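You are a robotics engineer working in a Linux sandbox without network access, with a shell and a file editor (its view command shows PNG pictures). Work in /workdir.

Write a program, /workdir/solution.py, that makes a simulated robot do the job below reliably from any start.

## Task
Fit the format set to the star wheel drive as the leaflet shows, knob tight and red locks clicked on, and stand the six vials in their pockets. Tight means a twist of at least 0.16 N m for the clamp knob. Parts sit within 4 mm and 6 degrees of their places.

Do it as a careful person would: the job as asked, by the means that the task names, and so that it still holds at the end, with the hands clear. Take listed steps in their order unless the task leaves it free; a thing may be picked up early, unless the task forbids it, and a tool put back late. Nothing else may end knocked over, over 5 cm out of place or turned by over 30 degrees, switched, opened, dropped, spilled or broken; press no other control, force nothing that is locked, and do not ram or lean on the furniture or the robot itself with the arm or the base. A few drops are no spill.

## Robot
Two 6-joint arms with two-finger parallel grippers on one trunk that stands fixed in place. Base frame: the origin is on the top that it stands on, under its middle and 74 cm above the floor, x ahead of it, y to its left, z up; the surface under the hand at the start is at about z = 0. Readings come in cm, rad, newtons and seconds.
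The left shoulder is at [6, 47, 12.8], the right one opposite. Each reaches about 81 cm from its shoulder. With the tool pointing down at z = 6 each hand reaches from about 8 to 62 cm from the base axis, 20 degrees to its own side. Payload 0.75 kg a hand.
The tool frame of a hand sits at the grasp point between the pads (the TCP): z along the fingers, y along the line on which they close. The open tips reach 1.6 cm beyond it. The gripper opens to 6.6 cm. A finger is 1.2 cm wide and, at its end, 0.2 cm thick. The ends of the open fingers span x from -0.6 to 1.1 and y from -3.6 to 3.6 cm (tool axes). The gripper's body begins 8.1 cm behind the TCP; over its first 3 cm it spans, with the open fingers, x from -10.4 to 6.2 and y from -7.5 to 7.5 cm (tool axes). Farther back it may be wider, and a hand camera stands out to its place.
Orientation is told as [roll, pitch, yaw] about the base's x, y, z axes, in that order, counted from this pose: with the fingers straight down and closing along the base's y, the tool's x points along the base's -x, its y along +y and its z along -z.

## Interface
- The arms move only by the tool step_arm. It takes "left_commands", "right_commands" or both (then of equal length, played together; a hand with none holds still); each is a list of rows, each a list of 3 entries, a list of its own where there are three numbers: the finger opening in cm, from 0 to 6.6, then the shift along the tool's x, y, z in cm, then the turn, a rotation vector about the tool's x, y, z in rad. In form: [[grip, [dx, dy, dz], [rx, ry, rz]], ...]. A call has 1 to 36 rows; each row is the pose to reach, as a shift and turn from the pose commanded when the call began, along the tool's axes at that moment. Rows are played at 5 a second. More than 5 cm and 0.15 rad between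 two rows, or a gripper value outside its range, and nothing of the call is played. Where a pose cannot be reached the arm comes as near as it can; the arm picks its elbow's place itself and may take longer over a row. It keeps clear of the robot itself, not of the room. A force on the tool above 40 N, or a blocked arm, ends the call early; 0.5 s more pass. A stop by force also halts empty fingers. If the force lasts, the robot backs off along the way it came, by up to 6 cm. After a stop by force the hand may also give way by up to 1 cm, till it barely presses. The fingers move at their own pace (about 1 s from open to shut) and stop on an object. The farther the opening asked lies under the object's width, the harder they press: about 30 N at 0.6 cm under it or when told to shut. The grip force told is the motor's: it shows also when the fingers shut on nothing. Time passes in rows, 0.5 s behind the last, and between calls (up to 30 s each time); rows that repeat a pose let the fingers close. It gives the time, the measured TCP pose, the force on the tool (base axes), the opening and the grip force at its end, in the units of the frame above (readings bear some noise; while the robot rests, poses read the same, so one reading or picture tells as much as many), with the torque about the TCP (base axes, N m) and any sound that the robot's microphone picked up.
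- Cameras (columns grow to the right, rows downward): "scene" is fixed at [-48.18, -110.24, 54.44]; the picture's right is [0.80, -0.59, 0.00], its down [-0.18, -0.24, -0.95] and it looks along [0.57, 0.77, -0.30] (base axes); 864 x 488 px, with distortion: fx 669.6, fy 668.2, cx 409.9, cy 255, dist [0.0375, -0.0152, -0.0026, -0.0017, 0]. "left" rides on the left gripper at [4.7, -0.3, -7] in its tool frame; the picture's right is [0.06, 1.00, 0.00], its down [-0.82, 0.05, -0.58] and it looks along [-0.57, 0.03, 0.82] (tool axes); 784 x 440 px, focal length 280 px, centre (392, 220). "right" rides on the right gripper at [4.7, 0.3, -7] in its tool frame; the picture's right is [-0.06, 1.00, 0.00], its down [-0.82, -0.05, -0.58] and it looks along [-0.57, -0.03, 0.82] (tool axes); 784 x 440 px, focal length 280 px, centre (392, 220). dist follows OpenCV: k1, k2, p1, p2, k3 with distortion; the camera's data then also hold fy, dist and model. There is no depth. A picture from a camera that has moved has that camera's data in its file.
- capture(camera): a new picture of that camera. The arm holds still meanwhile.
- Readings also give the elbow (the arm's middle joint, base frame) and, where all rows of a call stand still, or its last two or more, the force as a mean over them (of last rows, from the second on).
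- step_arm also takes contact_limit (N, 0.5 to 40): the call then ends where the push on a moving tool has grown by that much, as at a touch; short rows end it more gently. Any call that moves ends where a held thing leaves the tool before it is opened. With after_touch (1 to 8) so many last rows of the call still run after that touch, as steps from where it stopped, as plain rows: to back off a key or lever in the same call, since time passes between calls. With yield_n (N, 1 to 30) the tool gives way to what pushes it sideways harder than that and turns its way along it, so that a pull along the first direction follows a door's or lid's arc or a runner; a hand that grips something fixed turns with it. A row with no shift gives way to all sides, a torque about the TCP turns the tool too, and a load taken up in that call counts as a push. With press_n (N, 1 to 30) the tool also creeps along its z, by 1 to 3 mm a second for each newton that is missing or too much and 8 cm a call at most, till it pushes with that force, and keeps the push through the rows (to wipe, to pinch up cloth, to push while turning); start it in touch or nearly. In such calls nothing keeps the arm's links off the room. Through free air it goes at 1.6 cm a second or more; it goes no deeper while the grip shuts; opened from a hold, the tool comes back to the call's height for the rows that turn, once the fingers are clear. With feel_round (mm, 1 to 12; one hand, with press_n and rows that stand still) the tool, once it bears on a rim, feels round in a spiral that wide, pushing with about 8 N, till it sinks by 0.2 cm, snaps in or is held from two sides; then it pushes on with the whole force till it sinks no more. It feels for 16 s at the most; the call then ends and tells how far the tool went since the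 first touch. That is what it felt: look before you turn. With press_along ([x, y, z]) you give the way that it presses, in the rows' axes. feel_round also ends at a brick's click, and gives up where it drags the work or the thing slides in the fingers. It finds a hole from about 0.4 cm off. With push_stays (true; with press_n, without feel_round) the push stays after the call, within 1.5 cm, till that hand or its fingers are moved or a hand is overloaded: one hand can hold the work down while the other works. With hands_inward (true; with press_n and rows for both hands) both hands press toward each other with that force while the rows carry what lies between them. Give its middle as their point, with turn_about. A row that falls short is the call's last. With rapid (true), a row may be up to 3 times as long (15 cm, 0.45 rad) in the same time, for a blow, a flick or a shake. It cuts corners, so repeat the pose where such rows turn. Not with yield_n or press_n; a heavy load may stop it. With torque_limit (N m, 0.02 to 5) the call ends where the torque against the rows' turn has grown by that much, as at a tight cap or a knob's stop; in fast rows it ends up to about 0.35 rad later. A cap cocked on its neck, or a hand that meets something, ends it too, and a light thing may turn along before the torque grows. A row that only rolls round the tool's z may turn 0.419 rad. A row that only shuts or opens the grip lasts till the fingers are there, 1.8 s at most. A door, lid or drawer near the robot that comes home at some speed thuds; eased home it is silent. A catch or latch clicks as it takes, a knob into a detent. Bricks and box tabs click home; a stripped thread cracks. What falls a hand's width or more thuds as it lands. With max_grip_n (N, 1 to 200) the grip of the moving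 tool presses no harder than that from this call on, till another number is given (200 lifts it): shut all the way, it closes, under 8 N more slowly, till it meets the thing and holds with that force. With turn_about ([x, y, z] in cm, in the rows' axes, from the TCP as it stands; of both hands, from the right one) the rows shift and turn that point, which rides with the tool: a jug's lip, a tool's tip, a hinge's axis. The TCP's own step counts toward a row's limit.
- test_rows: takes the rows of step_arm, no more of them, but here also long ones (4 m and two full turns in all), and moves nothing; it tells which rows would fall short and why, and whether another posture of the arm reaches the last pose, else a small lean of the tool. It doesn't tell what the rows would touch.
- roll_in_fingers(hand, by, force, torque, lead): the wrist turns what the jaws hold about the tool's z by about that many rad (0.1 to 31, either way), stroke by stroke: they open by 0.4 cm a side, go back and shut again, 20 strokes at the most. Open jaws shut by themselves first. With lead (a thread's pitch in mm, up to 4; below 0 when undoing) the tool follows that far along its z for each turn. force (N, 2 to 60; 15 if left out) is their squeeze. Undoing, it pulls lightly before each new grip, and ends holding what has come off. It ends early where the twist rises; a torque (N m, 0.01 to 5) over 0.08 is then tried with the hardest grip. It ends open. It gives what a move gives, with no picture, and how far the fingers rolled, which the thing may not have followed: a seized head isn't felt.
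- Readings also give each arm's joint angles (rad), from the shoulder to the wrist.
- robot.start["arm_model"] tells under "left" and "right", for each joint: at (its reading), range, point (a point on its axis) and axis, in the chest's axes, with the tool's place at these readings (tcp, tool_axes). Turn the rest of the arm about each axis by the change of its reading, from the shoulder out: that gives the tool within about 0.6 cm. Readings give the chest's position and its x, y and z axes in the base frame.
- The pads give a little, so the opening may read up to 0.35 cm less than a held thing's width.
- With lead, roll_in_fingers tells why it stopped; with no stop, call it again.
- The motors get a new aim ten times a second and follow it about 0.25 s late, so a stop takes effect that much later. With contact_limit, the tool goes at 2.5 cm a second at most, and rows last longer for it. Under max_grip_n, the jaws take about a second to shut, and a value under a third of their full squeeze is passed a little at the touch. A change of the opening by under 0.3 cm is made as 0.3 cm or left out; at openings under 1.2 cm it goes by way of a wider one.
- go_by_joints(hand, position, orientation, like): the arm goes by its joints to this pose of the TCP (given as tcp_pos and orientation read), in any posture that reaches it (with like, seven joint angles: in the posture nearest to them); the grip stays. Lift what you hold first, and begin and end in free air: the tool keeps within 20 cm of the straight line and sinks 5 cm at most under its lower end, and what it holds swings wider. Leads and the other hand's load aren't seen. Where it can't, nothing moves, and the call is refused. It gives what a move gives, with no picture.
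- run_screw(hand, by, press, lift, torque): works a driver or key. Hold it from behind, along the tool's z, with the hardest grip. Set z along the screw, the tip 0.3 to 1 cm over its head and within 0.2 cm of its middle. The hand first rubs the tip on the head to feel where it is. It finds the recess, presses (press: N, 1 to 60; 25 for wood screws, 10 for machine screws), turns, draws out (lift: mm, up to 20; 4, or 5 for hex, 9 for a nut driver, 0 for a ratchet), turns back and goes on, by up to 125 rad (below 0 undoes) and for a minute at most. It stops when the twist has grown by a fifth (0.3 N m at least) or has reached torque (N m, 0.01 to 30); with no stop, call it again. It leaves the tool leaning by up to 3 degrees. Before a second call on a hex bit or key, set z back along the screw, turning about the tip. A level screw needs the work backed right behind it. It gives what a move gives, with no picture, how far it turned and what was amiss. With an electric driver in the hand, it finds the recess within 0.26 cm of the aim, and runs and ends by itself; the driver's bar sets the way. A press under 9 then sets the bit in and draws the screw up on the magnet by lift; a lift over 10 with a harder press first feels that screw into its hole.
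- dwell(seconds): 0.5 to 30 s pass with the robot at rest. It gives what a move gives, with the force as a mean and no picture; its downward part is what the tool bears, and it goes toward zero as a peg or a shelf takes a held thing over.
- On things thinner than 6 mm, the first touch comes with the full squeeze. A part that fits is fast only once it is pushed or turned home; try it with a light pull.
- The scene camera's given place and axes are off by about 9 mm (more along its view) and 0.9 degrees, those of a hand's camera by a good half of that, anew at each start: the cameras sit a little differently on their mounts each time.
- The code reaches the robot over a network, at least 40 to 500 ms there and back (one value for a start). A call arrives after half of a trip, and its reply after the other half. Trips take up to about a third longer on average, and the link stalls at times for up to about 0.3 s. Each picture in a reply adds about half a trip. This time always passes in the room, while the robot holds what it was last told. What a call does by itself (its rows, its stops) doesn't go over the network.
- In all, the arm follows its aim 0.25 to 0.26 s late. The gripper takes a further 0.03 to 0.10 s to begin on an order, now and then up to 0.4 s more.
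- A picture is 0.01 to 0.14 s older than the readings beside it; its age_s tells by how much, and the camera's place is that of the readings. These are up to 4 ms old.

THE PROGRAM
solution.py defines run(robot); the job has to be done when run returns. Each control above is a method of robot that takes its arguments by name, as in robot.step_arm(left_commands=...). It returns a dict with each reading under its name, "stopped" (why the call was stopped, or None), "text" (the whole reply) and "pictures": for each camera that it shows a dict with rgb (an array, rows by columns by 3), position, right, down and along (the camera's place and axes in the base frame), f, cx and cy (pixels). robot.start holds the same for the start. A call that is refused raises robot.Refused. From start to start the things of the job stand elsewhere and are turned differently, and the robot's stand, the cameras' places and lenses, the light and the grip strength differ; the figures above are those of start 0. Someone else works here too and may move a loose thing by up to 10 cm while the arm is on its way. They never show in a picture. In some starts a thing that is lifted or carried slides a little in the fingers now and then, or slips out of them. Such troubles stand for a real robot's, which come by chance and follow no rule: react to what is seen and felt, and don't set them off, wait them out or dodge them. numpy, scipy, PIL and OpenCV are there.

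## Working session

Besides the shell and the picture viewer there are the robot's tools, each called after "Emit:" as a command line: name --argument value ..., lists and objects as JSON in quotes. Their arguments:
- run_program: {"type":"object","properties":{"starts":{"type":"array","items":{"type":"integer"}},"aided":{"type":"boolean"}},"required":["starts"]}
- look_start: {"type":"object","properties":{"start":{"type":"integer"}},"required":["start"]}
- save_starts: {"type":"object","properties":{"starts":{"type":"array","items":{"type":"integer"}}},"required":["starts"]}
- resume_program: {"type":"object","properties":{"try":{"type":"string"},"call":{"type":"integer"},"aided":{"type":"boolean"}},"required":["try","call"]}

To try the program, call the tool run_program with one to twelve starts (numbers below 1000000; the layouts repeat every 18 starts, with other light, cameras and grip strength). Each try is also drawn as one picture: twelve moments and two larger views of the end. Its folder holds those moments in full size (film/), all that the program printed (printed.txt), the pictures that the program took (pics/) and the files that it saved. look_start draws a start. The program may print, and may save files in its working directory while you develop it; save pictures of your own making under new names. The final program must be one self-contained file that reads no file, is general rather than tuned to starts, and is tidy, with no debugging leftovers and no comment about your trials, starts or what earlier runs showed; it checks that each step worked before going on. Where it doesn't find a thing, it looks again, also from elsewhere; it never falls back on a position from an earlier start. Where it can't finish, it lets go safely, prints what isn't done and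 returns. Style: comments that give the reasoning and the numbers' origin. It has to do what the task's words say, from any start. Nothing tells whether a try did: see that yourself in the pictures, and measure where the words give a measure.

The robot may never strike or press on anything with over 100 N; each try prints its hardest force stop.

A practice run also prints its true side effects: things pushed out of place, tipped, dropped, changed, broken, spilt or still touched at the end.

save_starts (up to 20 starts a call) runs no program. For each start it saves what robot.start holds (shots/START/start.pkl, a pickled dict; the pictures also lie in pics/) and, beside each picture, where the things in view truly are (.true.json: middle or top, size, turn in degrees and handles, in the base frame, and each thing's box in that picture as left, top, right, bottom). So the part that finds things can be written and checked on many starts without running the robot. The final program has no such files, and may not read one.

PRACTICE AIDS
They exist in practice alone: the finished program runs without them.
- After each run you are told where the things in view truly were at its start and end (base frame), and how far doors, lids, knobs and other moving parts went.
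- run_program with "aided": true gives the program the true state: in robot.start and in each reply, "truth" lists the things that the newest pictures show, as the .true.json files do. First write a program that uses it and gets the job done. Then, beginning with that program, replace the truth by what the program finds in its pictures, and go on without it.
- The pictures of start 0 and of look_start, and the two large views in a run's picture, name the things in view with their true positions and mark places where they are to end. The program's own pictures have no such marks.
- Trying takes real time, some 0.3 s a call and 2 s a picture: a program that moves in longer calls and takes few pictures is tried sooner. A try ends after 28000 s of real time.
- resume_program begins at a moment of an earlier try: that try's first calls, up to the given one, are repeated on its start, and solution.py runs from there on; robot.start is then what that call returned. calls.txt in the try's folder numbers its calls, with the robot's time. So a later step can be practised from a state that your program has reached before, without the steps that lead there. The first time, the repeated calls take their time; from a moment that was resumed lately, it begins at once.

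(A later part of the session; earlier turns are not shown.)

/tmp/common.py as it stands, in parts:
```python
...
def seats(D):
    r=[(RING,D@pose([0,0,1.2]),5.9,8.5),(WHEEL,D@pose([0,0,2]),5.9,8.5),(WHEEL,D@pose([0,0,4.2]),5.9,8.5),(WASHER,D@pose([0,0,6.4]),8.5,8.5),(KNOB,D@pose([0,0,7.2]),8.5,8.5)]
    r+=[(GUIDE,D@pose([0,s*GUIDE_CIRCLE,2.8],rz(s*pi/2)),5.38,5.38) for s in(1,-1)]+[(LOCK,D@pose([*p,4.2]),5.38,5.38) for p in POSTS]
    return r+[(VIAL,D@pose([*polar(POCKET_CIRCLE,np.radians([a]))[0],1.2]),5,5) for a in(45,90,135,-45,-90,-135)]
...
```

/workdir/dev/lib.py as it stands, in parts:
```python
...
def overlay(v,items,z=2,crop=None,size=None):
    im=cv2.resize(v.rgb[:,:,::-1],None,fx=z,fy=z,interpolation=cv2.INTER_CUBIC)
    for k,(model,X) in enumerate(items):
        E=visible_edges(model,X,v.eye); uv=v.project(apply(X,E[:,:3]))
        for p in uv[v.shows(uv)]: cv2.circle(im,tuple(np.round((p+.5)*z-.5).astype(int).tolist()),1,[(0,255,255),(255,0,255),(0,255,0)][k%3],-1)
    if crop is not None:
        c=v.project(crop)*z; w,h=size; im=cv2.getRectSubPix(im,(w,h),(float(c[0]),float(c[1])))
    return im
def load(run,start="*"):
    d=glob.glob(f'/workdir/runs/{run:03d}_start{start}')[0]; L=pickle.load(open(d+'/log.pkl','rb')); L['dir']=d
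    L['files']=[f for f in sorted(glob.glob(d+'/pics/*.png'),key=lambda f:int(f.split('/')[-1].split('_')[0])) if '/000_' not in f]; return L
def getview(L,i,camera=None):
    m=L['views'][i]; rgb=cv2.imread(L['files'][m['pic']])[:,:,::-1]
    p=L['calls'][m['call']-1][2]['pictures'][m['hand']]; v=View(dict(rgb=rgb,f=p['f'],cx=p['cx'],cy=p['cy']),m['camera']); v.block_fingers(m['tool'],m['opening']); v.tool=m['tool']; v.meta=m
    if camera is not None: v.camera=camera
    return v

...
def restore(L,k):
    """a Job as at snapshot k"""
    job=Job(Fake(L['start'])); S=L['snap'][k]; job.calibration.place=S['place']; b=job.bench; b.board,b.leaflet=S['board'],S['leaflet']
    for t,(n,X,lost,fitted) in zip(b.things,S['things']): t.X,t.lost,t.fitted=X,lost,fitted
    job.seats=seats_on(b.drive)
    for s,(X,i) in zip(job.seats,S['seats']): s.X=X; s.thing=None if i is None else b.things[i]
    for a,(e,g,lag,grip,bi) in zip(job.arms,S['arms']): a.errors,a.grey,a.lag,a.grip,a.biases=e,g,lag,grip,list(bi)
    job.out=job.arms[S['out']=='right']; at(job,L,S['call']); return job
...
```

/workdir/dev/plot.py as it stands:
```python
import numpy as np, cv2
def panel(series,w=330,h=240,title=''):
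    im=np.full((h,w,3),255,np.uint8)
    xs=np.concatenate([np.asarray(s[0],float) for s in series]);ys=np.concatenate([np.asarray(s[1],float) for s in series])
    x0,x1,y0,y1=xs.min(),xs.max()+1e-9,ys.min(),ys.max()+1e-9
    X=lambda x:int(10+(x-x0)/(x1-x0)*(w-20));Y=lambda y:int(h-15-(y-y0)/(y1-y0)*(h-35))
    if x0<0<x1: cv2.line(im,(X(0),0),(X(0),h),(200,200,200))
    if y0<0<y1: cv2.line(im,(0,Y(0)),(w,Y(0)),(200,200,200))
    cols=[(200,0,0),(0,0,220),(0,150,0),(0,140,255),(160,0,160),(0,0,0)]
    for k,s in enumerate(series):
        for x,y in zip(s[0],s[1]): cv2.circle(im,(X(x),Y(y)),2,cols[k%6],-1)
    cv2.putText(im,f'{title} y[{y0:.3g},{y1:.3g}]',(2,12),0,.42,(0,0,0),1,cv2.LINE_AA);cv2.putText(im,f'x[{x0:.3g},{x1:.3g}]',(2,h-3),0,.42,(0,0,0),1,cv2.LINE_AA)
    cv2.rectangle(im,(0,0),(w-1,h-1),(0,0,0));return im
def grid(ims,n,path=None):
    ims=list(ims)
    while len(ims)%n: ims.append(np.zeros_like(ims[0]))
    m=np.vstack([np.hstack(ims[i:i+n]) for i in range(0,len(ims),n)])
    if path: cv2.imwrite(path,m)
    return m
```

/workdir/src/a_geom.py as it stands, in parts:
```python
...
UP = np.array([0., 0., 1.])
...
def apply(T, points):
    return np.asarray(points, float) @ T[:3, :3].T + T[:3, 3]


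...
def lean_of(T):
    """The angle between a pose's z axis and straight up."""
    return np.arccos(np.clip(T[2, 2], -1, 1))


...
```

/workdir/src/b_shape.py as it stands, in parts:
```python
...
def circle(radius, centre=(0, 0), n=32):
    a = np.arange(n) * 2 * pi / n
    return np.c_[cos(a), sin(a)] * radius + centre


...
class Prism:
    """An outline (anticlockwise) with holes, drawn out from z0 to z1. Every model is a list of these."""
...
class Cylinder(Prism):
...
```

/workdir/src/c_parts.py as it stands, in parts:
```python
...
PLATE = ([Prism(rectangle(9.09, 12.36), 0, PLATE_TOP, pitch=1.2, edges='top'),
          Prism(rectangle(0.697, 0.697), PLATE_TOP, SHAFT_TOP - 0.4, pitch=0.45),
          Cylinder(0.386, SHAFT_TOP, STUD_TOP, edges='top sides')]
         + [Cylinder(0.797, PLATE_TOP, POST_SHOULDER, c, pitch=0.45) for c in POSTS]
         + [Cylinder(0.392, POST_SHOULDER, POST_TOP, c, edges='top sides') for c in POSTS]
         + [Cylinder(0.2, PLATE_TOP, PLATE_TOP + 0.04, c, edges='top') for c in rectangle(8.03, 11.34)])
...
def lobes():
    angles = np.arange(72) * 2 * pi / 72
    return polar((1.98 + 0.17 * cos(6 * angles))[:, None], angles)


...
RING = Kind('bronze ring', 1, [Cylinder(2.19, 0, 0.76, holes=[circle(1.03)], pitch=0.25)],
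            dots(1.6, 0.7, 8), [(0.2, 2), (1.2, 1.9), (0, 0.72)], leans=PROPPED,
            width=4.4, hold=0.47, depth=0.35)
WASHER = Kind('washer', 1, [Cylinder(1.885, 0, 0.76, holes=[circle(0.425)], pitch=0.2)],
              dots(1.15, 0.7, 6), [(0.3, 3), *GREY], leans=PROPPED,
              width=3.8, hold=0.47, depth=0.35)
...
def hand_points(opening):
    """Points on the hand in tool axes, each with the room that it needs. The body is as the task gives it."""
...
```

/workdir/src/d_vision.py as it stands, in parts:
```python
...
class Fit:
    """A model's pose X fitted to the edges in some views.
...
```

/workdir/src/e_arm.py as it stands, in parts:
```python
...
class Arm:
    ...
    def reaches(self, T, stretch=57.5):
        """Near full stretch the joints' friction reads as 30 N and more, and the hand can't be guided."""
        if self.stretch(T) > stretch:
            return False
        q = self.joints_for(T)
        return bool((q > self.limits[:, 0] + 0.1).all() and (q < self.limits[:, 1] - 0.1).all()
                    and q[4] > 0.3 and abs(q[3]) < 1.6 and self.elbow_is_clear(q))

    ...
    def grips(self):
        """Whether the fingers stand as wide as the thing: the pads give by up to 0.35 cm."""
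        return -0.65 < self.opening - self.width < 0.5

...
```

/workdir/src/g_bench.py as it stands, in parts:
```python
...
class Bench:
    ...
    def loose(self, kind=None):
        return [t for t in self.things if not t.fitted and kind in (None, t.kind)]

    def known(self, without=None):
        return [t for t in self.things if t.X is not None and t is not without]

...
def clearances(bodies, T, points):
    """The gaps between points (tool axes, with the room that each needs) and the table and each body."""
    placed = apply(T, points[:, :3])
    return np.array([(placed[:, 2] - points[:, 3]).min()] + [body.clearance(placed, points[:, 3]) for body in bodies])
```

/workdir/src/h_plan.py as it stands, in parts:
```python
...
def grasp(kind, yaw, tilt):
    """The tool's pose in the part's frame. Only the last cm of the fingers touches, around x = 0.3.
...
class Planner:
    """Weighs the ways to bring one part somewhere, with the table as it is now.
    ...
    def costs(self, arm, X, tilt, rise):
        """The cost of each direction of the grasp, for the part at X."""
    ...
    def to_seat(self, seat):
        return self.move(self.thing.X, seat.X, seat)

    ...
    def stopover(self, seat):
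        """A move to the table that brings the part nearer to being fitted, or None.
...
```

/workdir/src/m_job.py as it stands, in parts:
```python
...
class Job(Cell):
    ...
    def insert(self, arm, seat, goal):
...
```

View /workdir/runs/018_start8/film.png

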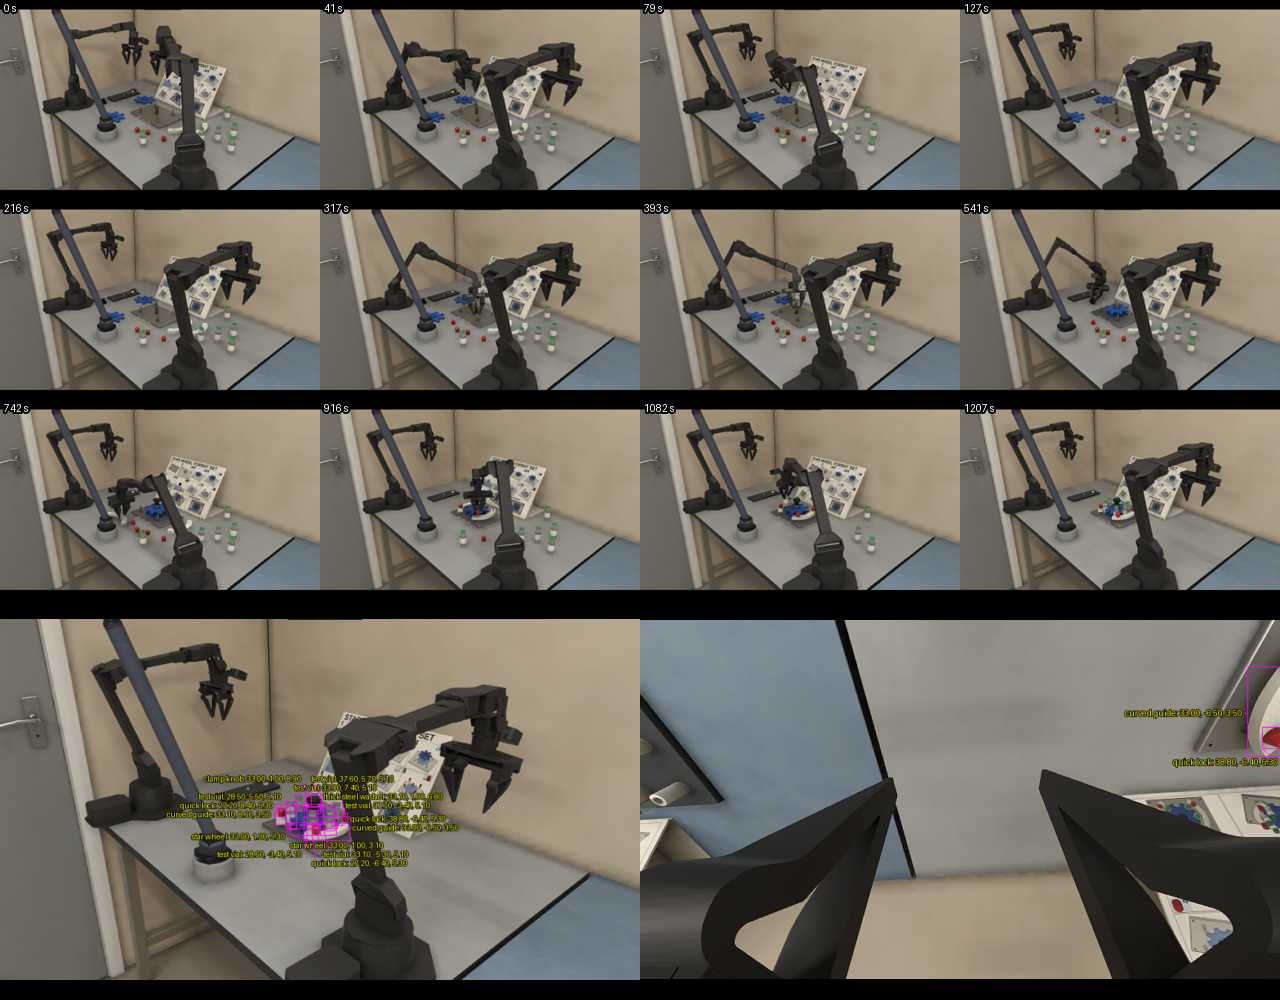

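```bash
cd /workdir/runs; sed -n '4,20p' 018_start8/out.txt | cut -c1-220; echo; grep -A8 "^== washer" 018_start8/out.txt | cut -c1-220; echo; grep -A14 "^== knob" 018_start0/out.txt | cut -c1-220; echo;  grep -A4 "^== star wheel call 98" 018_start12/out.txt | cut -c1-260; echo; grep -A19 "^== lock call 294" 018_start2/out.txt | cut -c1-220;  grep -A3 "^== washer" 018_start2/out.txt | cut -c1-220; grep -A3 "^== star wheel call 155" 018_start8/out.txt | cut -c1-220
```

```text
  hold p30 q0.71 0.72 [-0.7 -0.2 -1.2 -0.5 0.8 0.4] open 2.01 z 2.71
 take c78 p31 bronz l tilt -20 cost 10 at [46.2 40.6 1.2] to [33.2 0.8 1.2] seen [-0.5 0.1 1.5 0.0 0.0 -0.0] down [-1.7 0.5 -0.3] open 3.99
  hold p32 q0.93 0.93 [0.4 1.5 -1.9 -0.4 0.5 -0.2] open 3.97 z 9.80
  aim q0.59 n173 [-0.5 0.1 0.0]
  descend from [0.6 -1.0 56.6 -0.1 -0.2 0.1] 5.80[-0.7 -0.0] 4.98 4.03 2.99 2.00 1.47 1.47 R1.51[-0.4 0.9] R1.51[-0.4 1.0] end [-0.4 1.0 3.1 0.9 -1.1 -0.7]
  hold p33 q0.88 0.85 [0.1 -0.0 0.2 0.1 0.6 0.3] open 3.97 z 1.50
  hold p34 q0.93 0.93 [0.1 0.0 -0.2 -0.4 0.3 0.0] open 3.97 z 9.84
  aim q0.64 n187 [-0.3 0.0 0.0]
  descend from [-0.9 0.3 53.7 0.1 0.1 -0.1] 5.60[0.4 -0.6] 4.57 3.53 2.49 1.49 1.50 R1.53[-0.4 0.6] R1.54[0.2 0.5] end [0.2 0.5 3.4 0.5 -1.2 -0.9]
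  hold p35 q0.90 0.88 [-0.0 -0.0 0.2 0.1 -0.0 0.1] open 3.97 z 1.52
  hold p36 q0.94 0.93 [0.0 0.0 -0.1 -0.3 0.0 0.1] open 3.97 z 9.83
  aim q0.59 n182 [-0.4 0.1 0.0]
  descend from [-0.1 0.0 55.5 0.0 0.4 -0.1] 5.67[-1.2 0.3] 4.72 3.74 2.72 1.68 1.51 R1.51[-0.8 0.6] R1.52[-0.8 0.8] end [-0.8 0.8 3.2 0.6 -1.3 -0.7]
  hold p37 q0.85 0.80 [-0.1 0.0 0.2 0.1 -0.4 0.1] open 3.97 z 1.50
bronze ring: it doesn't go in
  hold p38 q0.95 0.95 [-0.6 0.0 0.5 0.1 -0.9 0.4] open 3.97 z 4.07
 take c135 p39 bronz l tilt -20 cost 9 at [46.1 40.6 1.3] to [33.2 0.8 1.2] seen [-2.0 -1.6 0.3 -0.0 0.0 0.0] down [0.3 0.2 -0.1] open 3.97

== washer call 193 t475
 take c193 p52 washe l tilt 10 cost 9 at [39.4 37.6 1.1] to [33.2 0.8 6.4] seen [-1.0 -2.9 2.5 -0.2 0.1 -0.0] down [0.3 1.0 -0.8] open 3.67
  hold p53 q0.79 0.79 [-0.2 0.7 -0.2 0.0 0.2 -0.0] open 3.67 z 9.66
  aim q0.66 n83 [0.0 0.0 0.0]
  descend from [0.1 -0.3 22.8 -0.0 0.2 0.2] 7.92[0.2 -0.0] 7.07 6.64 end [0.2 -0.1 2.4 -0.3 -0.2 0.2]
  hold p54 q0.73 0.73 [0.4 0.0 -0.2 0.1 3.3 -0.0] open 3.65 z 6.65
  hold p55 q0.80 0.80 [-0.1 -0.0 0.0 0.2 -0.7 -0.1] open 3.65 z 10.01
  aim q0.69 n91 [0.1 -0.3 -0.1]
  descend from [1.6 1.2 24.5 0.0 -0.3 -0.1] 8.10[-0.2 -0.2] 7.15 6.60 end [-0.1 -0.2 2.0 -0.3 -0.0 0.0]

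== knob call 147 t374
 take c147 p47 knob l tilt -10 cost 6 at [19.6 39.6 0.0] to [14.0 -7.5 0.0] seen [0.4 -0.2 1.6 0.1 0.0 0.1] down [0.6 0.0 -0.0] open 4.07
  hold p48 q0.89 0.89 [-0.9 0.2 0.4 -0.1 -1.2 0.0] open 4.07 z 2.30
 take c159 p49 knob r tilt 0 cost 2 at [14.0 -7.5 0.0] to [28.0 -4.0 8.0] seen [0.5 -0.9 0.4 0.1 -0.1 0.0] down [1.8 -5.8 -4.9] open 3.95
  hold p50 q0.29 0.38 [-5.8 -1.8 -4.8 -1.7 -18.0 1.3] open 3.95 z 10.37
  aim q0.64 n112 [-0.1 -0.3 0.1]
  descend from [-0.5 1.6 12.0 0.6 -0.3 0.1] 9.21[-0.7 1.5] R8.40[-3.1 -0.4] R8.38[-2.9 -0.3] end [-2.9 -0.3 3.8 -0.1 0.2 0.3]
  hold p51 q0.84 0.88 [-2.8 -1.6 2.0 -0.1 -0.3 -1.4] open 3.91 z 8.10
   [call 173 step_arm stopped: stopped in row 3 (right hand): the torque grew by the amount asked; the commanded pose is now the measured one ]
  screw True -0.27S@0.2 0.09@0.2 0.28@0.2 0.37@0.3 ''
  seen p52 MISSING q0.86 n80 [0.2 0.1 6.5 -0.1 -0.7 48.5]
knob: it doesn't sit as it should
 search knob 3 pics [('[28.0 -3.5 8.9]', 'lean 0', 'was', '[28.0 -4.0 7.2]')]
 take c187 p56 knob r tilt 0 cost 2 at [28.0 -3.5 7.4] to [28.0 -4.0 8.0] seen [0.8 -3.2 1.5 -0.0 -0.0 0.5] down [0.4 0.1 -2.6] open 4.03
  descend from [0.9 1.2 -4.7 -0.0 -0.0 -10.8]  end [0.9 1.2 -4.7 -0.0 -0.0 -10.8]

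== star wheel call 98 t243
 take c98 p35 star  l tilt 20 cost 4 at [47.3 18.6 -0.1] to [38.0 -3.9 2.0] seen [0.1 -0.7 1.4 -0.1 0.1 0.1] down [-0.2 -0.6 1.5] open 4.1
  hold p36 q0.63 0.63 [-1.1 -0.7 -0.0 0.2 0.0 0.1] open 4.1 z 9.59
  aim q0.67 n31 [0.0 0.2 0.1]
  descend from [-1.4 0.6 47.5 0.2 -0.3 0.1] 6.17[1.3 0.9] R5.65[-2.1 3.3] 5.20 4.96 R4.64[-1.6 1.8] 4.21 4.15 R3.87[-1.2 1.7] 3.36 2.83 2.80 R2.50[-1.3 2.1] 2.31 R2.03[-1.1 1.5] end [-1.1 1.5 0.3 0.1 0.2 0.1]

== lock call 294 t687
 take c294 p71 lock l tilt 0 cost 5 at [20.0 0.0 0.0] to [31.9 3.2 4.2] seen [-1.6 2.2 0.7 0.0 -0.0 -0.0] down [-1.1 0.4 -3.4] open 2.08
  hold p72 q0.56 0.58 [-0.5 -0.7 0.4 -0.1 0.3 0.1] open 2.08 z 6.87
  aim q0.57 n34 [-0.5 -0.4 -0.1]
  descend from [-0.5 -1.1 15.5 -0.3 0.4 0.1] 4.71[0.8 0.5] end [0.8 0.5 5.1 0.1 0.0 -0.2]
  hold p73 q0.58 0.58 [0.9 -0.2 -2.5 -0.1 -0.7 0.1] open 2.08 z 4.96
  hold p74 q0.53 0.53 [-0.8 0.1 2.0 0.2 0.2 0.1] open 2.08 z 6.42
  aim q0.56 n30 [-0.4 -0.3 -0.1]
  descend from [0.8 0.4 17.1 -0.1 -0.3 -0.1] 4.90[-0.1 0.1] 4.28 end [0.1 -0.1 0.8 -0.0 -0.1 0.0]
  hold p75 q0.54 0.55 [-0.1 0.0 0.8 0.0 0.7 0.1] open 2.08 z 4.20
  click True 0 pushes 'snap' z 4.20
  seen p76  q0.72 n92 [0.1 0.0 0.2 0.2 -0.2 0.0]
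== lock call 315 t715
 take c315 p77 lock r tilt 0 cost 5 at [18.2 -17.2 -0.0] to [32.0 -11.6 4.2] seen [-0.3 1.6 1.2 0.2 -0.1 -0.0] down [0.4 -0.4 0.1] open 2.04
  hold p78 q0.76 0.76 [-0.2 -0.5 -0.7 -0.5 -0.1 -0.1] open 2.04 z 6.93
  aim q0.61 n30 [0.7 0.3 -0.1]
  descend from [-2.0 1.2 15.3 -0.0 -0.1 -0.3] 4.83[-0.6 0.0] end [-0.6 0.0 6.3 0.3 0.4 0.0]
  hold p79 q0.69 0.69 [0.2 -0.0 -0.9 0.1 -0.3 -0.1] open 2.04 z 4.92
  hold p80 q0.66 0.67 [-0.3 -0.1 0.9 0.2 0.2 -0.1] open 2.04 z 6.63
  aim q0.56 n29 [0.8 0.1 -0.0]
== washer call 147 t359
 take c147 p45 washe l tilt 20 cost 6 at [26.6 38.5 -0.1] to [37.8 -4.1 6.4] seen [0.0 0.0 0.0 0.0 0.0 0.0] down [6.4 25.8 83.6] open 6.6
washer: it is not where it was
 search washer 1 pics [('[26.8 38.6 0.4]', 'lean 0', 'was', '[26.6 38.5 -0.1]')]
== star wheel call 155 t407
 take c155 p43 star  l tilt 10 cost 3 at [42.2 23.3 -0.0] to [33.2 0.8 2.0] seen [0.3 1.4 1.3 -0.0 -0.3 44.9] down [-10.6 7.2 76.2] open 6.57
star wheel: it is not where it was
 take c157 p44 star  l tilt 10 cost 3 at [42.2 23.5 0.1] to [33.2 0.8 2.0] seen [0.2 0.2 -0.1 -0.1 -0.0 0.0] down [-0.4 0.4 1.2] open 4.12
```

```bash
cd /workdir/dev; cat > t24.py <<'E'
from lib import *
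L=load(18,12); job=restore(L,3); b=job.bench
w=b.loose(WASHER)[0]; print(w.X[:3,3]); P=Planner(job.arms,b,w)
for a in job.arms:
    print(a.name,[(round(np.degrees(t)),int((P.costs(a,w.X,t,5.)<99).sum()),int((P.costs(a,job.seats[3].X,t,2.9)<99).sum())) for t in np.radians(np.arange(-30,31,10))])
print(P.to_seat(job.seats[3]), P.stopover(job.seats[3]))
names=['table','plate','farwall','leftwall','leaflet','board','mastfoot','mast','larm','rarm']+[t.kind.name for t in b.known(w)]
a=job.arms[0]
for tilt in (0,.35):
  for yaw in WASHER.grips[::2]:
    T=w.X@grasp(WASHER,yaw,tilt); g=clearances(P.bodies,T,hand_points(4.9))
    print(tilt,round(np.degrees(yaw)),[x.reaches(T) for x in job.arms],[(names[i],round(g[i],1)) for i in np.where(g<0)[0]])
# z from the aim fits
for st in (0,2,8,12):
    L=load(18,st); row=[]
    for f in L['fits']:
        if f['model']=='PLATE' and f['sigma'][2]==0.03 and f['q']>.5:
            v=getview(L,f['views'][0]); g=Fit([v],PLATE,f['guess'],[.2,.2,.3,.002,.002,.004],start=f['X']); row.append('%s%.1f'%(v.meta['hand'][0],(g.X[2,3])*10))
    print(st,' '.join(row))
E
python3 t24.py; for s in 0 2 8 12; do grep -h "seen p" ../runs/018_start$s/out.txt | sed 's/.*\[\(.*\)\]/\1/' | awk '{printf "%s ",$3}'; echo; done
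```

```text
[17.322  2.747 -0.141]
left [(-30, 0, 8), (-20, 0, 6), (-10, 0, 0), (0, 0, 0), (10, 0, 0), (20, 0, 7), (30, 0, 8)]
right [(-30, 0, 13), (-20, 0, 13), (-10, 0, 14), (0, 0, 22), (10, 0, 16), (20, 0, 14), (30, 0, 13)]
None None
0 0 [True, True] [('table', np.float64(-0.0))]
0 30 [True, True] [('table', np.float64(-0.0))]
0 60 [True, True] [('table', np.float64(-0.0))]
0 90 [True, True] [('table', np.float64(-0.0)), ('vial', np.float64(-0.8))]
0 120 [False, True] [('table', np.float64(-0.0)), ('vial', np.float64(-0.6))]
0 150 [True, True] [('table', np.float64(-0.0)), ('vial', np.float64(-0.5))]
0 180 [True, True] [('table', np.float64(-0.0))]
0 210 [True, True] [('table', np.float64(-0.0))]
0 240 [True, True] [('table', np.float64(-0.0))]
0 270 [True, False] [('table', np.float64(-0.0)), ('vial', np.float64(-0.2))]
0 300 [True, True] [('table', np.float64(-0.0)), ('vial', np.float64(-0.5))]
0 330 [True, True] [('table', np.float64(-0.0)), ('vial', np.float64(-0.8))]
0.35 0 [True, True] [('table', np.float64(-0.0))]
0.35 30 [True, True] [('table', np.float64(-0.0)), ('vial', np.float64(-0.3))]
0.35 60 [True, True] [('table', np.float64(-0.0))]
0.35 90 [True, True] [('table', np.float64(-0.0))]
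0.35 120 [False, True] [('table', np.float64(-0.0)), ('vial', np.float64(-0.0)), ('vial', np.float64(-0.1))]
0.35 150 [True, True] [('table', np.float64(-0.0)), ('vial', np.float64(-1.2))]
0.35 180 [True, True] [('table', np.float64(-0.0)), ('vial', np.float64(-0.3))]
0.35 210 [True, True] [('table', np.float64(-0.0)), ('vial', np.float64(-0.4))]
0.35 240 [True, False] [('table', np.float64(-0.0)), ('vial', np.float64(-0.4))]
0.35 270 [True, False] [('table', np.float64(-0.0)), ('vial', np.float64(-1.5))]
0.35 300 [True, True] [('table', np.float64(-0.0)), ('vial', np.float64(-0.0))]
0.35 330 [True, True] [('table', np.float64(-0.0))]
0 l0.2 l-0.0 l0.4 r0.7 l-0.4 r0.6 r-2.7 r0.9
2 l-0.1 l0.4 l0.0 r0.5 r-0.0 l0.3 l-3.4 l-2.4 r-1.0 r-2.1 r-0.9
8 l0.4 l0.2 l-0.1 l0.1 l0.1 l0.5 l0.8 l0.5 l0.1 r0.2 l-0.3 l-2.5 r-0.1 r1.6
12 l0.2 l-0.0 l0.4
1.5 0.8 0.5 0.4 6.5 0.0 0.3 -0.0 1.6 0.9 0.5 1.0 0.1 -0.1 0.5 0.8 0.3 0.4 -0.4 0.8 
0.3 0.8 0.5 1.0 -0.5 0.2 0.4 0.5 0.2 -0.0 0.4 -0.3 0.9 0.0 0.5 0.3 -0.5 0.1 1.1 
2.3 0.7 0.6 1.2 1.0 -0.4 -0.1 0.9 0.9 0.5 1.0 0.1 0.6 0.6 0.1 -0.3 0.5 0.5 0.5 
0.0 0.8 0.6 
```

```bash
cd /workdir/dev; cat > pv.py <<'E'
"""python3 pv.py RUN START pic... : pictures (numbered as pN in out.txt) with the best fits drawn"""
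from lib import *
import sys
L=load(int(sys.argv[1]),sys.argv[2]); ims=[]
for p in map(int,sys.argv[3:]):
    i=[k for k,m in enumerate(L['views']) if m['pic']==p-1][0]; v=getview(L,i); items=[]
    fs=[f for f in L['fits'] if f['views']==[i]]
    for name in dict.fromkeys(f['model'] for f in fs):
        f=max((f for f in fs if f['model']==name),key=lambda f:f['q']*(f['n']>20)); M=globals()[name]; items.append((getattr(M,'model',M),f['X']))
        print(p,name,'q%.2f n%d'%(f['q'],f['n']),f['X'][:3,3].round(2),'lean %.0f'%np.degrees(lean_of(f['X'])))
    ims.append(overlay(v,items,1))
while len(ims)%2 and len(ims)>1: ims.append(ims[0]*0)
cv2.imwrite('/workdir/viz/a.png',np.vstack([np.hstack(ims[i:i+2]) for i in range(0,len(ims),2)]))
E
python3 pv.py 18 2 45 46
```

```text
45 WASHER q0.89 n90 [30.49  9.32  0.48] lean 19
46 WASHER q0.87 n102 [26.76 38.6   0.03] lean 0
```

View /workdir/viz/a.png

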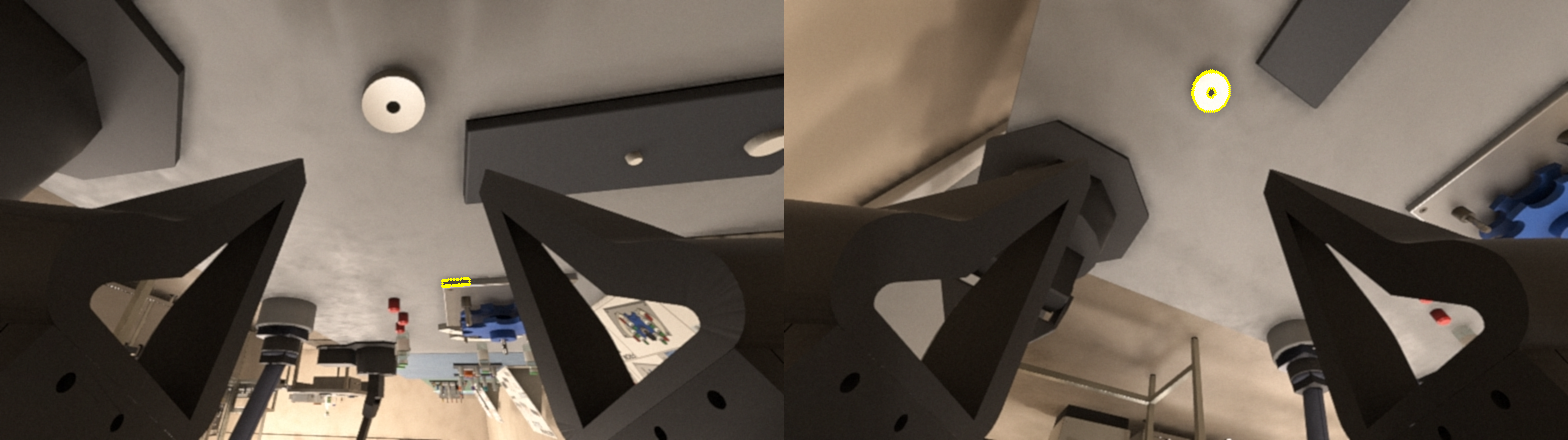

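```bash
cd /workdir/dev; python3 - <<'E'
from lib import *
for st in (0,2,8,12):
    L=load(18,st); print(st,{t['name'][:6]:t['size'] for t in L['start']['truth']}, L['start']['pictures']['left']['f'])
L=load(18,8); ims=[]
for st,ps in ((8,(31,32,33)),(12,(31,32,33))):
  L=load(18,st)
  for p in ps:
    i=[k for k,m in enumerate(L['views']) if m['pic']==p-1][0]; v=getview(L,i)
    f=max([f for f in L['fits'] if f['views']==[i] and f['model']=='RING'],key=lambda f:f['q']); X=f['X']
    ims.append(overlay(v,[(RING.model,X)],3.3,crop=apply(X,UP*.5),size=(520,440)))
cv2.imwrite('/workdir/viz/a.png',np.vstack([np.hstack(ims[:3]),np.hstack(ims[3:])]))
E
```

```text
0 {'bronze': [4.4, 4.4, 0.8], 'thick ': [3.8, 3.8, 0.8], 'star w': [13.2, 13.2, 2.2], 'curved': [6.1, 17.7, 1.4], 'test v': [3.0, 3.0, 7.8], 'clamp ': [4.2, 4.2, 3.2], 'quick ': [2.2, 2.2, 2.2]} 280.2
2 {'bronze': [4.4, 4.4, 0.8], 'thick ': [3.8, 3.8, 0.8], 'star w': [13.2, 13.2, 2.2], 'curved': [6.1, 17.7, 1.4], 'test v': [3.0, 3.0, 7.8], 'clamp ': [4.2, 4.2, 3.2], 'quick ': [2.2, 2.2, 2.2]} 280.2
8 {'bronze': [4.4, 4.4, 0.8], 'thick ': [3.8, 3.8, 0.8], 'star w': [13.2, 13.2, 2.2], 'curved': [6.1, 17.7, 1.4], 'test v': [3.0, 3.0, 7.8], 'clamp ': [4.2, 4.2, 3.2], 'quick ': [2.2, 2.2, 2.2]} 280.2
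12 {'bronze': [4.4, 4.4, 0.8], 'thick ': [3.8, 3.8, 0.8], 'star w': [13.2, 13.2, 2.2], 'curved': [6.1, 17.7, 1.4], 'test v': [3.0, 3.0, 7.8], 'clamp ': [4.2, 4.2, 3.2], 'quick ': [2.2, 2.2, 2.2]} 280.2
```

View /workdir/viz/a.png

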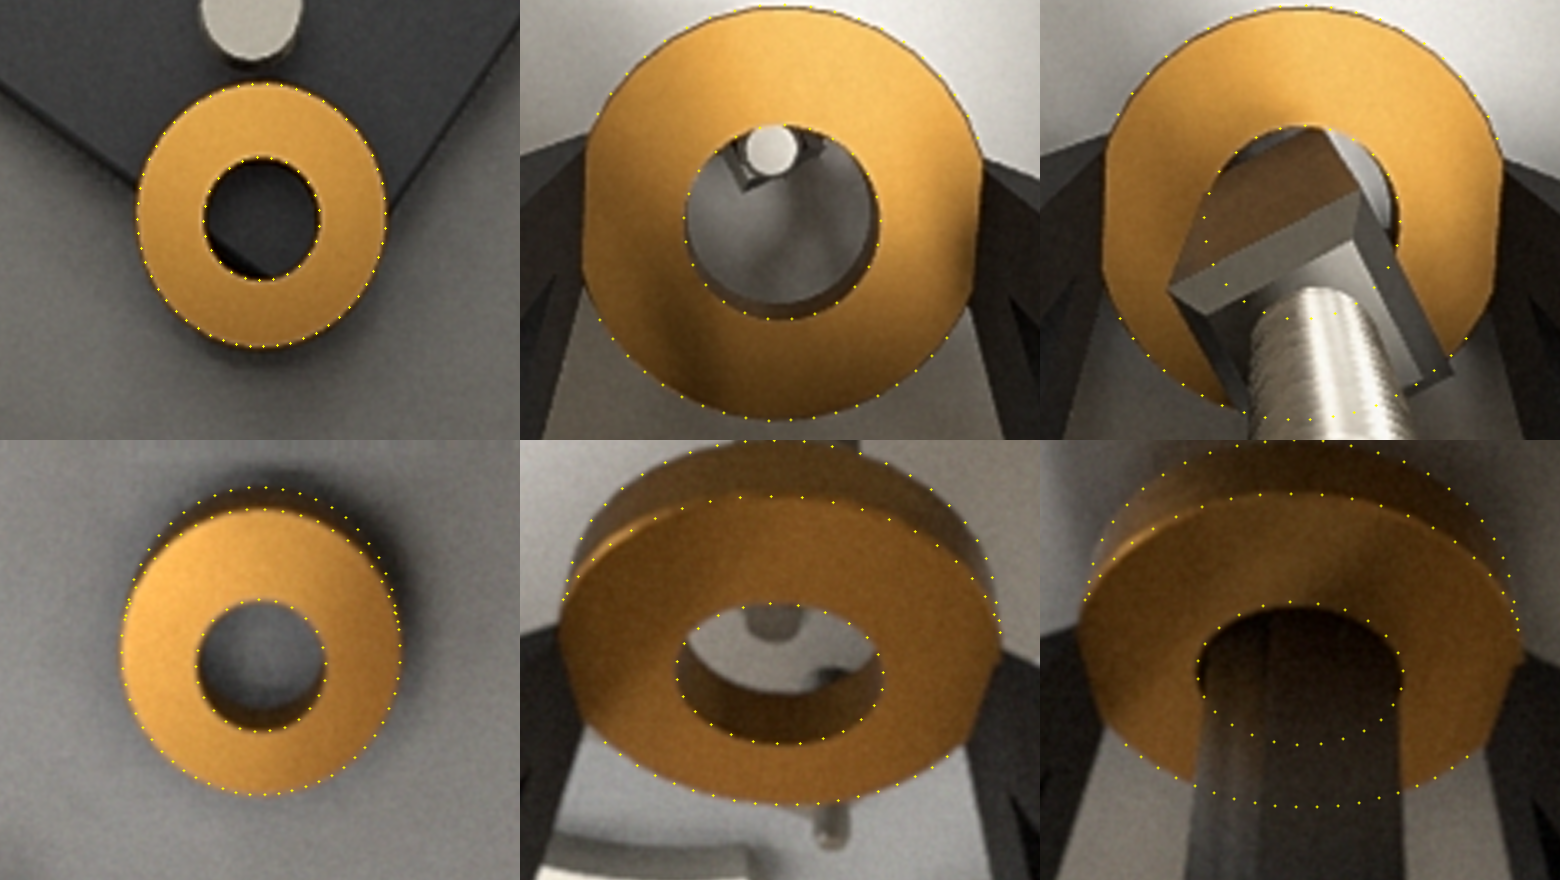

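```bash
cd /workdir/dev; cat > t25.py <<'E'
from lib import *
import re
C=dict(RING=[[Cylinder(r,0,h,holes=[circle(i)],pitch=.25)] for r,h,i in((2.19,.76,1.03),(2.2,.8,1.03),(2.2,.8,1.05),(2.2,.8,1.06))],
 WASHER=[[Cylinder(r,0,h,holes=[circle(i)],pitch=.2)] for r,h,i in((1.885,.76,.425),(1.9,.8,.425),(1.9,.8,.44))],
 LOCK=[[Cylinder(r,0,h,holes=[circle(.41)],pitch=.2),Cylinder(r2,h,h2,pitch=.2,edges='top')] for r,h,r2,h2 in((1.087,1.82,.81,2.17),(1.1,1.82,.81,2.2),(1.1,1.85,.8,2.2),(1.1,1.9,.8,2.2))],
 KNOB=[[Prism(lobes(),a,b,pitch=.25),Cylinder(r,0,a,holes=[circle(.39)],pitch=.25)] for a,b,r in((1.9,3.1,1.125),(2,3.2,1.125),(1.9,3.2,1.1),(2,3.15,1.1))])
Ls=[load(18,s) for s in(0,2,8,12)]
for name,Ms in C.items():
    items=[]
    for L in Ls:
        seen={}
        for f in L['fits']:
            if f['model']==name and len(f['views'])==1 and f['q']>.6 and f['n']>40:
                tag={0.15:'seen',0.2:'hold',0.1:'table'}[f['sigma'][2]] if f['sigma'][2]!=.15 or f['sigma'][3]==.015 else None
                v=L['views'][f['views'][0]]
                if tag=='table' and (norm(v['camera'][:3,3]-f['X'][:3,3])>22 or f['X'][2,3]>1.6 or lean_of(f['X'])>.1): tag=None
                k=(tag,f['views'][0])
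                if tag and(k not in seen or f['q']>seen[k]['q']): seen[k]=f
        items+=[(k[0],getview(L,k[1]),f) for k,f in seen.items()]
    for M in Ms:
        out={}
        for tag,v,f in items:
            g=Fit([v],M,f['X'],[.3,.3,.5,.02,.02,.05],spreads=(2,1.5,1,1))
            ref=f['guess'][2,3] if tag=='seen' else f['X'][2,3] if tag=='hold' else 1.2*(f['X'][2,3]>.6)
            out.setdefault(tag,[]).append((g.quality,(g.X[2,3]-ref)*10))
        print(name,{t:'q%.3f z%.1f+-%.1f'%(np.mean(o,0)[0],np.median(o,0)[1],np.std(o,0)[1]) for t,o in sorted(out.items())})
E
python3 t25.py
```

```text
RING {'hold': 'q0.768 z0.0+-0.0', 'seen': 'q0.784 z1.3+-1.2', 'table': 'q0.923 z0.6+-0.7'}
RING {'hold': 'q0.759 z-0.8+-0.1', 'seen': 'q0.783 z-0.1+-1.3', 'table': 'q0.931 z-0.4+-0.8'}
RING {'hold': 'q0.746 z-1.0+-0.2', 'seen': 'q0.772 z-0.1+-1.2', 'table': 'q0.897 z-0.6+-0.7'}
RING {'hold': 'q0.707 z-1.0+-0.2', 'seen': 'q0.759 z-0.0+-1.3', 'table': 'q0.863 z-0.6+-0.7'}
WASHER {'hold': 'q0.727 z0.0+-0.1', 'seen': 'q0.805 z1.4+-0.4', 'table': 'q0.821 z-0.1+-1.0'}
WASHER {'hold': 'q0.704 z-1.1+-0.1', 'seen': 'q0.793 z-0.3+-0.5', 'table': 'q0.827 z-1.8+-1.0'}
WASHER {'hold': 'q0.714 z-1.1+-0.1', 'seen': 'q0.798 z-0.3+-0.5', 'table': 'q0.818 z-1.8+-1.0'}
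LOCK {'hold': 'q0.724 z0.0+-0.3', 'seen': 'q0.781 z1.1+-0.8', 'table': 'q0.810 z0.9+-1.1'}
LOCK {'hold': 'q0.710 z-0.7+-0.2', 'seen': 'q0.782 z-0.4+-0.8', 'table': 'q0.808 z-0.6+-1.0'}
LOCK {'hold': 'q0.736 z-0.5+-0.5', 'seen': 'q0.770 z-0.5+-0.8', 'table': 'q0.803 z-0.7+-1.1'}
LOCK {'hold': 'q0.751 z-0.7+-0.7', 'seen': 'q0.758 z-1.1+-0.8', 'table': 'q0.789 z-1.2+-1.1'}
KNOB {'hold': 'q0.781 z-0.0+-0.0', 'seen': 'q0.855 z0.6+-3.3', 'table': 'q0.869 z0.4+-0.8'}
KNOB {'hold': 'q0.769 z-1.0+-0.5', 'seen': 'q0.854 z-0.4+-3.3', 'table': 'q0.871 z-0.6+-0.8'}
KNOB {'hold': 'q0.744 z-1.2+-0.6', 'seen': 'q0.855 z-0.6+-3.3', 'table': 'q0.857 z-0.8+-0.9'}
KNOB {'hold': 'q0.770 z-0.4+-0.2', 'seen': 'q0.852 z0.1+-3.3', 'table': 'q0.874 z-0.1+-0.8'}
```

```bash
cd /workdir/runs; for s in 0 2 8 12; do echo $s; grep -A6 "^== star" 018_start$s/out.txt | grep "seen p\|descend" | sed 's/.*end/end/' | cut -c1-100; grep -B3 "^== vial" 018_start$s/out.txt | head -3 | cut -c1-100; done; grep -h "descend" 018_start[028]/out.txt | tail -50 | grep R | cut -c1-200; python3 - <<'E'
import sys; sys.path.insert(0,'/workdir/dev')
from lib import *
for s in (0,2,8):
    L=load(18,s); print(s,[ [ (t['yaw']+45)%90-45 for t in v['truth'] if t['name']=='star wheel' and t['centre'][2]>2] for v in L['views'][30::4]])
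E
```

```text
0
end [-0.1 0.5 0.3 -0.2 -0.0 -0.1]
  seen p36  q0.81 n191 [0.3 0.3 0.8 -0.2 -0.2 0.3]
end [-0.1 -0.1 0.9 -0.2 -0.2 0.1]
  seen p40  q0.80 n222 [-0.5 0.2 0.5 -0.2 -0.1 -0.0]
  seen p82  q0.95 n86 [-0.3 0.2 1.0 -0.1 -0.5 0.1]
  seen p83  q0.67 n92 [0.7 0.1 0.1 0.1 -0.0 -0.0]
  seen p83  q0.70 n205 [0.0 -0.3 -0.1 0.5 0.2 0.0]
2
end [0.3 0.5 0.8 0.1 -0.1 0.4]
  seen p40  q0.66 n196 [0.2 -0.3 0.8 0.3 0.0 0.6]
end [0.1 -0.8 0.6 -0.4 -0.1 -0.3]
  seen p44  q0.75 n226 [0.1 -0.1 0.5 -0.0 -0.2 -0.0]
  seen p86  q0.88 n87 [-0.9 0.8 0.4 0.7 0.2 0.1]
  seen p87  q0.57 n98 [0.2 0.3 -0.3 0.3 -0.0 0.1]
  seen p87  q0.67 n218 [0.3 -0.7 0.9 0.4 -0.0 0.1]
8
end [0.3 -1.0 0.9 -0.5 -0.4 0.0]
end [0.1 -0.5 1.1 -0.0 -0.0 -0.0]
  seen p51  q0.79 n227 [0.1 -0.1 0.6 -0.1 -0.2 -0.0]
  seen p91  q0.74 n92 [-0.2 0.2 1.0 0.3 -0.2 0.6]
  seen p92  q0.61 n98 [0.0 -0.7 0.1 0.2 -0.1 0.2]
  seen p92  q0.75 n214 [-0.1 -0.9 0.6 -0.0 0.1 0.1]
12
end [-1.1 1.5 0.3 0.1 0.2 0.1]
  seen p38  q0.75 n227 [-0.7 0.7 0.8 -0.1 -0.2 0.2]
end [-0.7 -0.4 0.8 -0.2 0.2 -0.2]
  seen p42  q0.74 n227 [0.0 0.7 0.6 -0.1 -0.1 0.2]
  descend from [1.9 -0.5 38.7 -0.5 -0.3 -0.1] 4.15[1.3 -0.4] 3.12 2.31 1.67 1.51 R1.28[-0.2 0.2] end [-0.2 0.2 0.8 0.1 -0.0 -0.2]
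  descend from [-1.5 0.5 11.0 0.2 -0.1 -0.1] 8.63[-0.9 1.1] R8.04[-0.2 -0.8] end [-0.2 -0.8 0.4 -0.3 0.4 0.1]
  descend from [0.7 -0.6 41.8 -0.2 0.1 -0.1] 4.29[-0.9 0.2] 3.27 2.25 1.56 1.55 R1.52[1.0 -0.5] R1.39[0.6 -0.7] end [0.6 -0.7 1.9 0.1 -0.2 0.1]
  descend from [0.6 -1.0 56.6 -0.1 -0.2 0.1] 5.80[-0.7 -0.0] 4.98 4.03 2.99 2.00 1.47 1.47 R1.51[-0.4 0.9] R1.51[-0.4 1.0] end [-0.4 1.0 3.1 0.9 -1.1 -0.7]
  descend from [-0.9 0.3 53.7 0.1 0.1 -0.1] 5.60[0.4 -0.6] 4.57 3.53 2.49 1.49 1.50 R1.53[-0.4 0.6] R1.54[0.2 0.5] end [0.2 0.5 3.4 0.5 -1.2 -0.9]
  descend from [-0.1 0.0 55.5 0.0 0.4 -0.1] 5.67[-1.2 0.3] 4.72 3.74 2.72 1.68 1.51 R1.51[-0.8 0.6] R1.52[-0.8 0.8] end [-0.8 0.8 3.2 0.6 -1.3 -0.7]
0 [[], [0.0], [0.0, 0.0], [0.0, 0.0], [0.0, 0.0], [0.0, 0.0], [0.0, 0.0], [0.0, 0.0], [0.0, 0.0], [0.0, 0.0], [0.0, 0.0], [0.0, 0.0], [0.0, 0.0], [0.0, 0.0], [0.0, 0.0], [1.0, 2.0], [0.0, 1.0], [0.0, 1.0], [1.0, 1.0], [1.0, 1.0]]
2 [[], [], [0.0], [1.0, 0.0], [1.0, 0.0], [1.0, 0.0], [1.0, 0.0], [1.0, 0.0], [1.0, 0.0], [1.0, 0.0], [1.0, 0.0], [1.0, 0.0], [1.0, 0.0], [1.0, 0.0], [1.0, 0.0], [1.0, 0.0], [1.0, 1.0], [0.0, 0.0], [0.0, 0.0], [2.0, 1.0], [2.0, 2.0]]
8 [[], [], [], [], [0.0], [0.0, 0.0], [0.0, 0.0], [0.0, 0.0], [0.0, 0.0], [0.0, 0.0], [0.0, 0.0], [0.0, 0.0], [0.0, 0.0], [0.0, 0.0], [0.0, 0.0], [0.0, 0.0], [0.0, 0.0], [0.0, 0.0], [0.0, 0.0], [1.0, 1.0], [1.0, 1.0], [1.0, 1.0]]
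```

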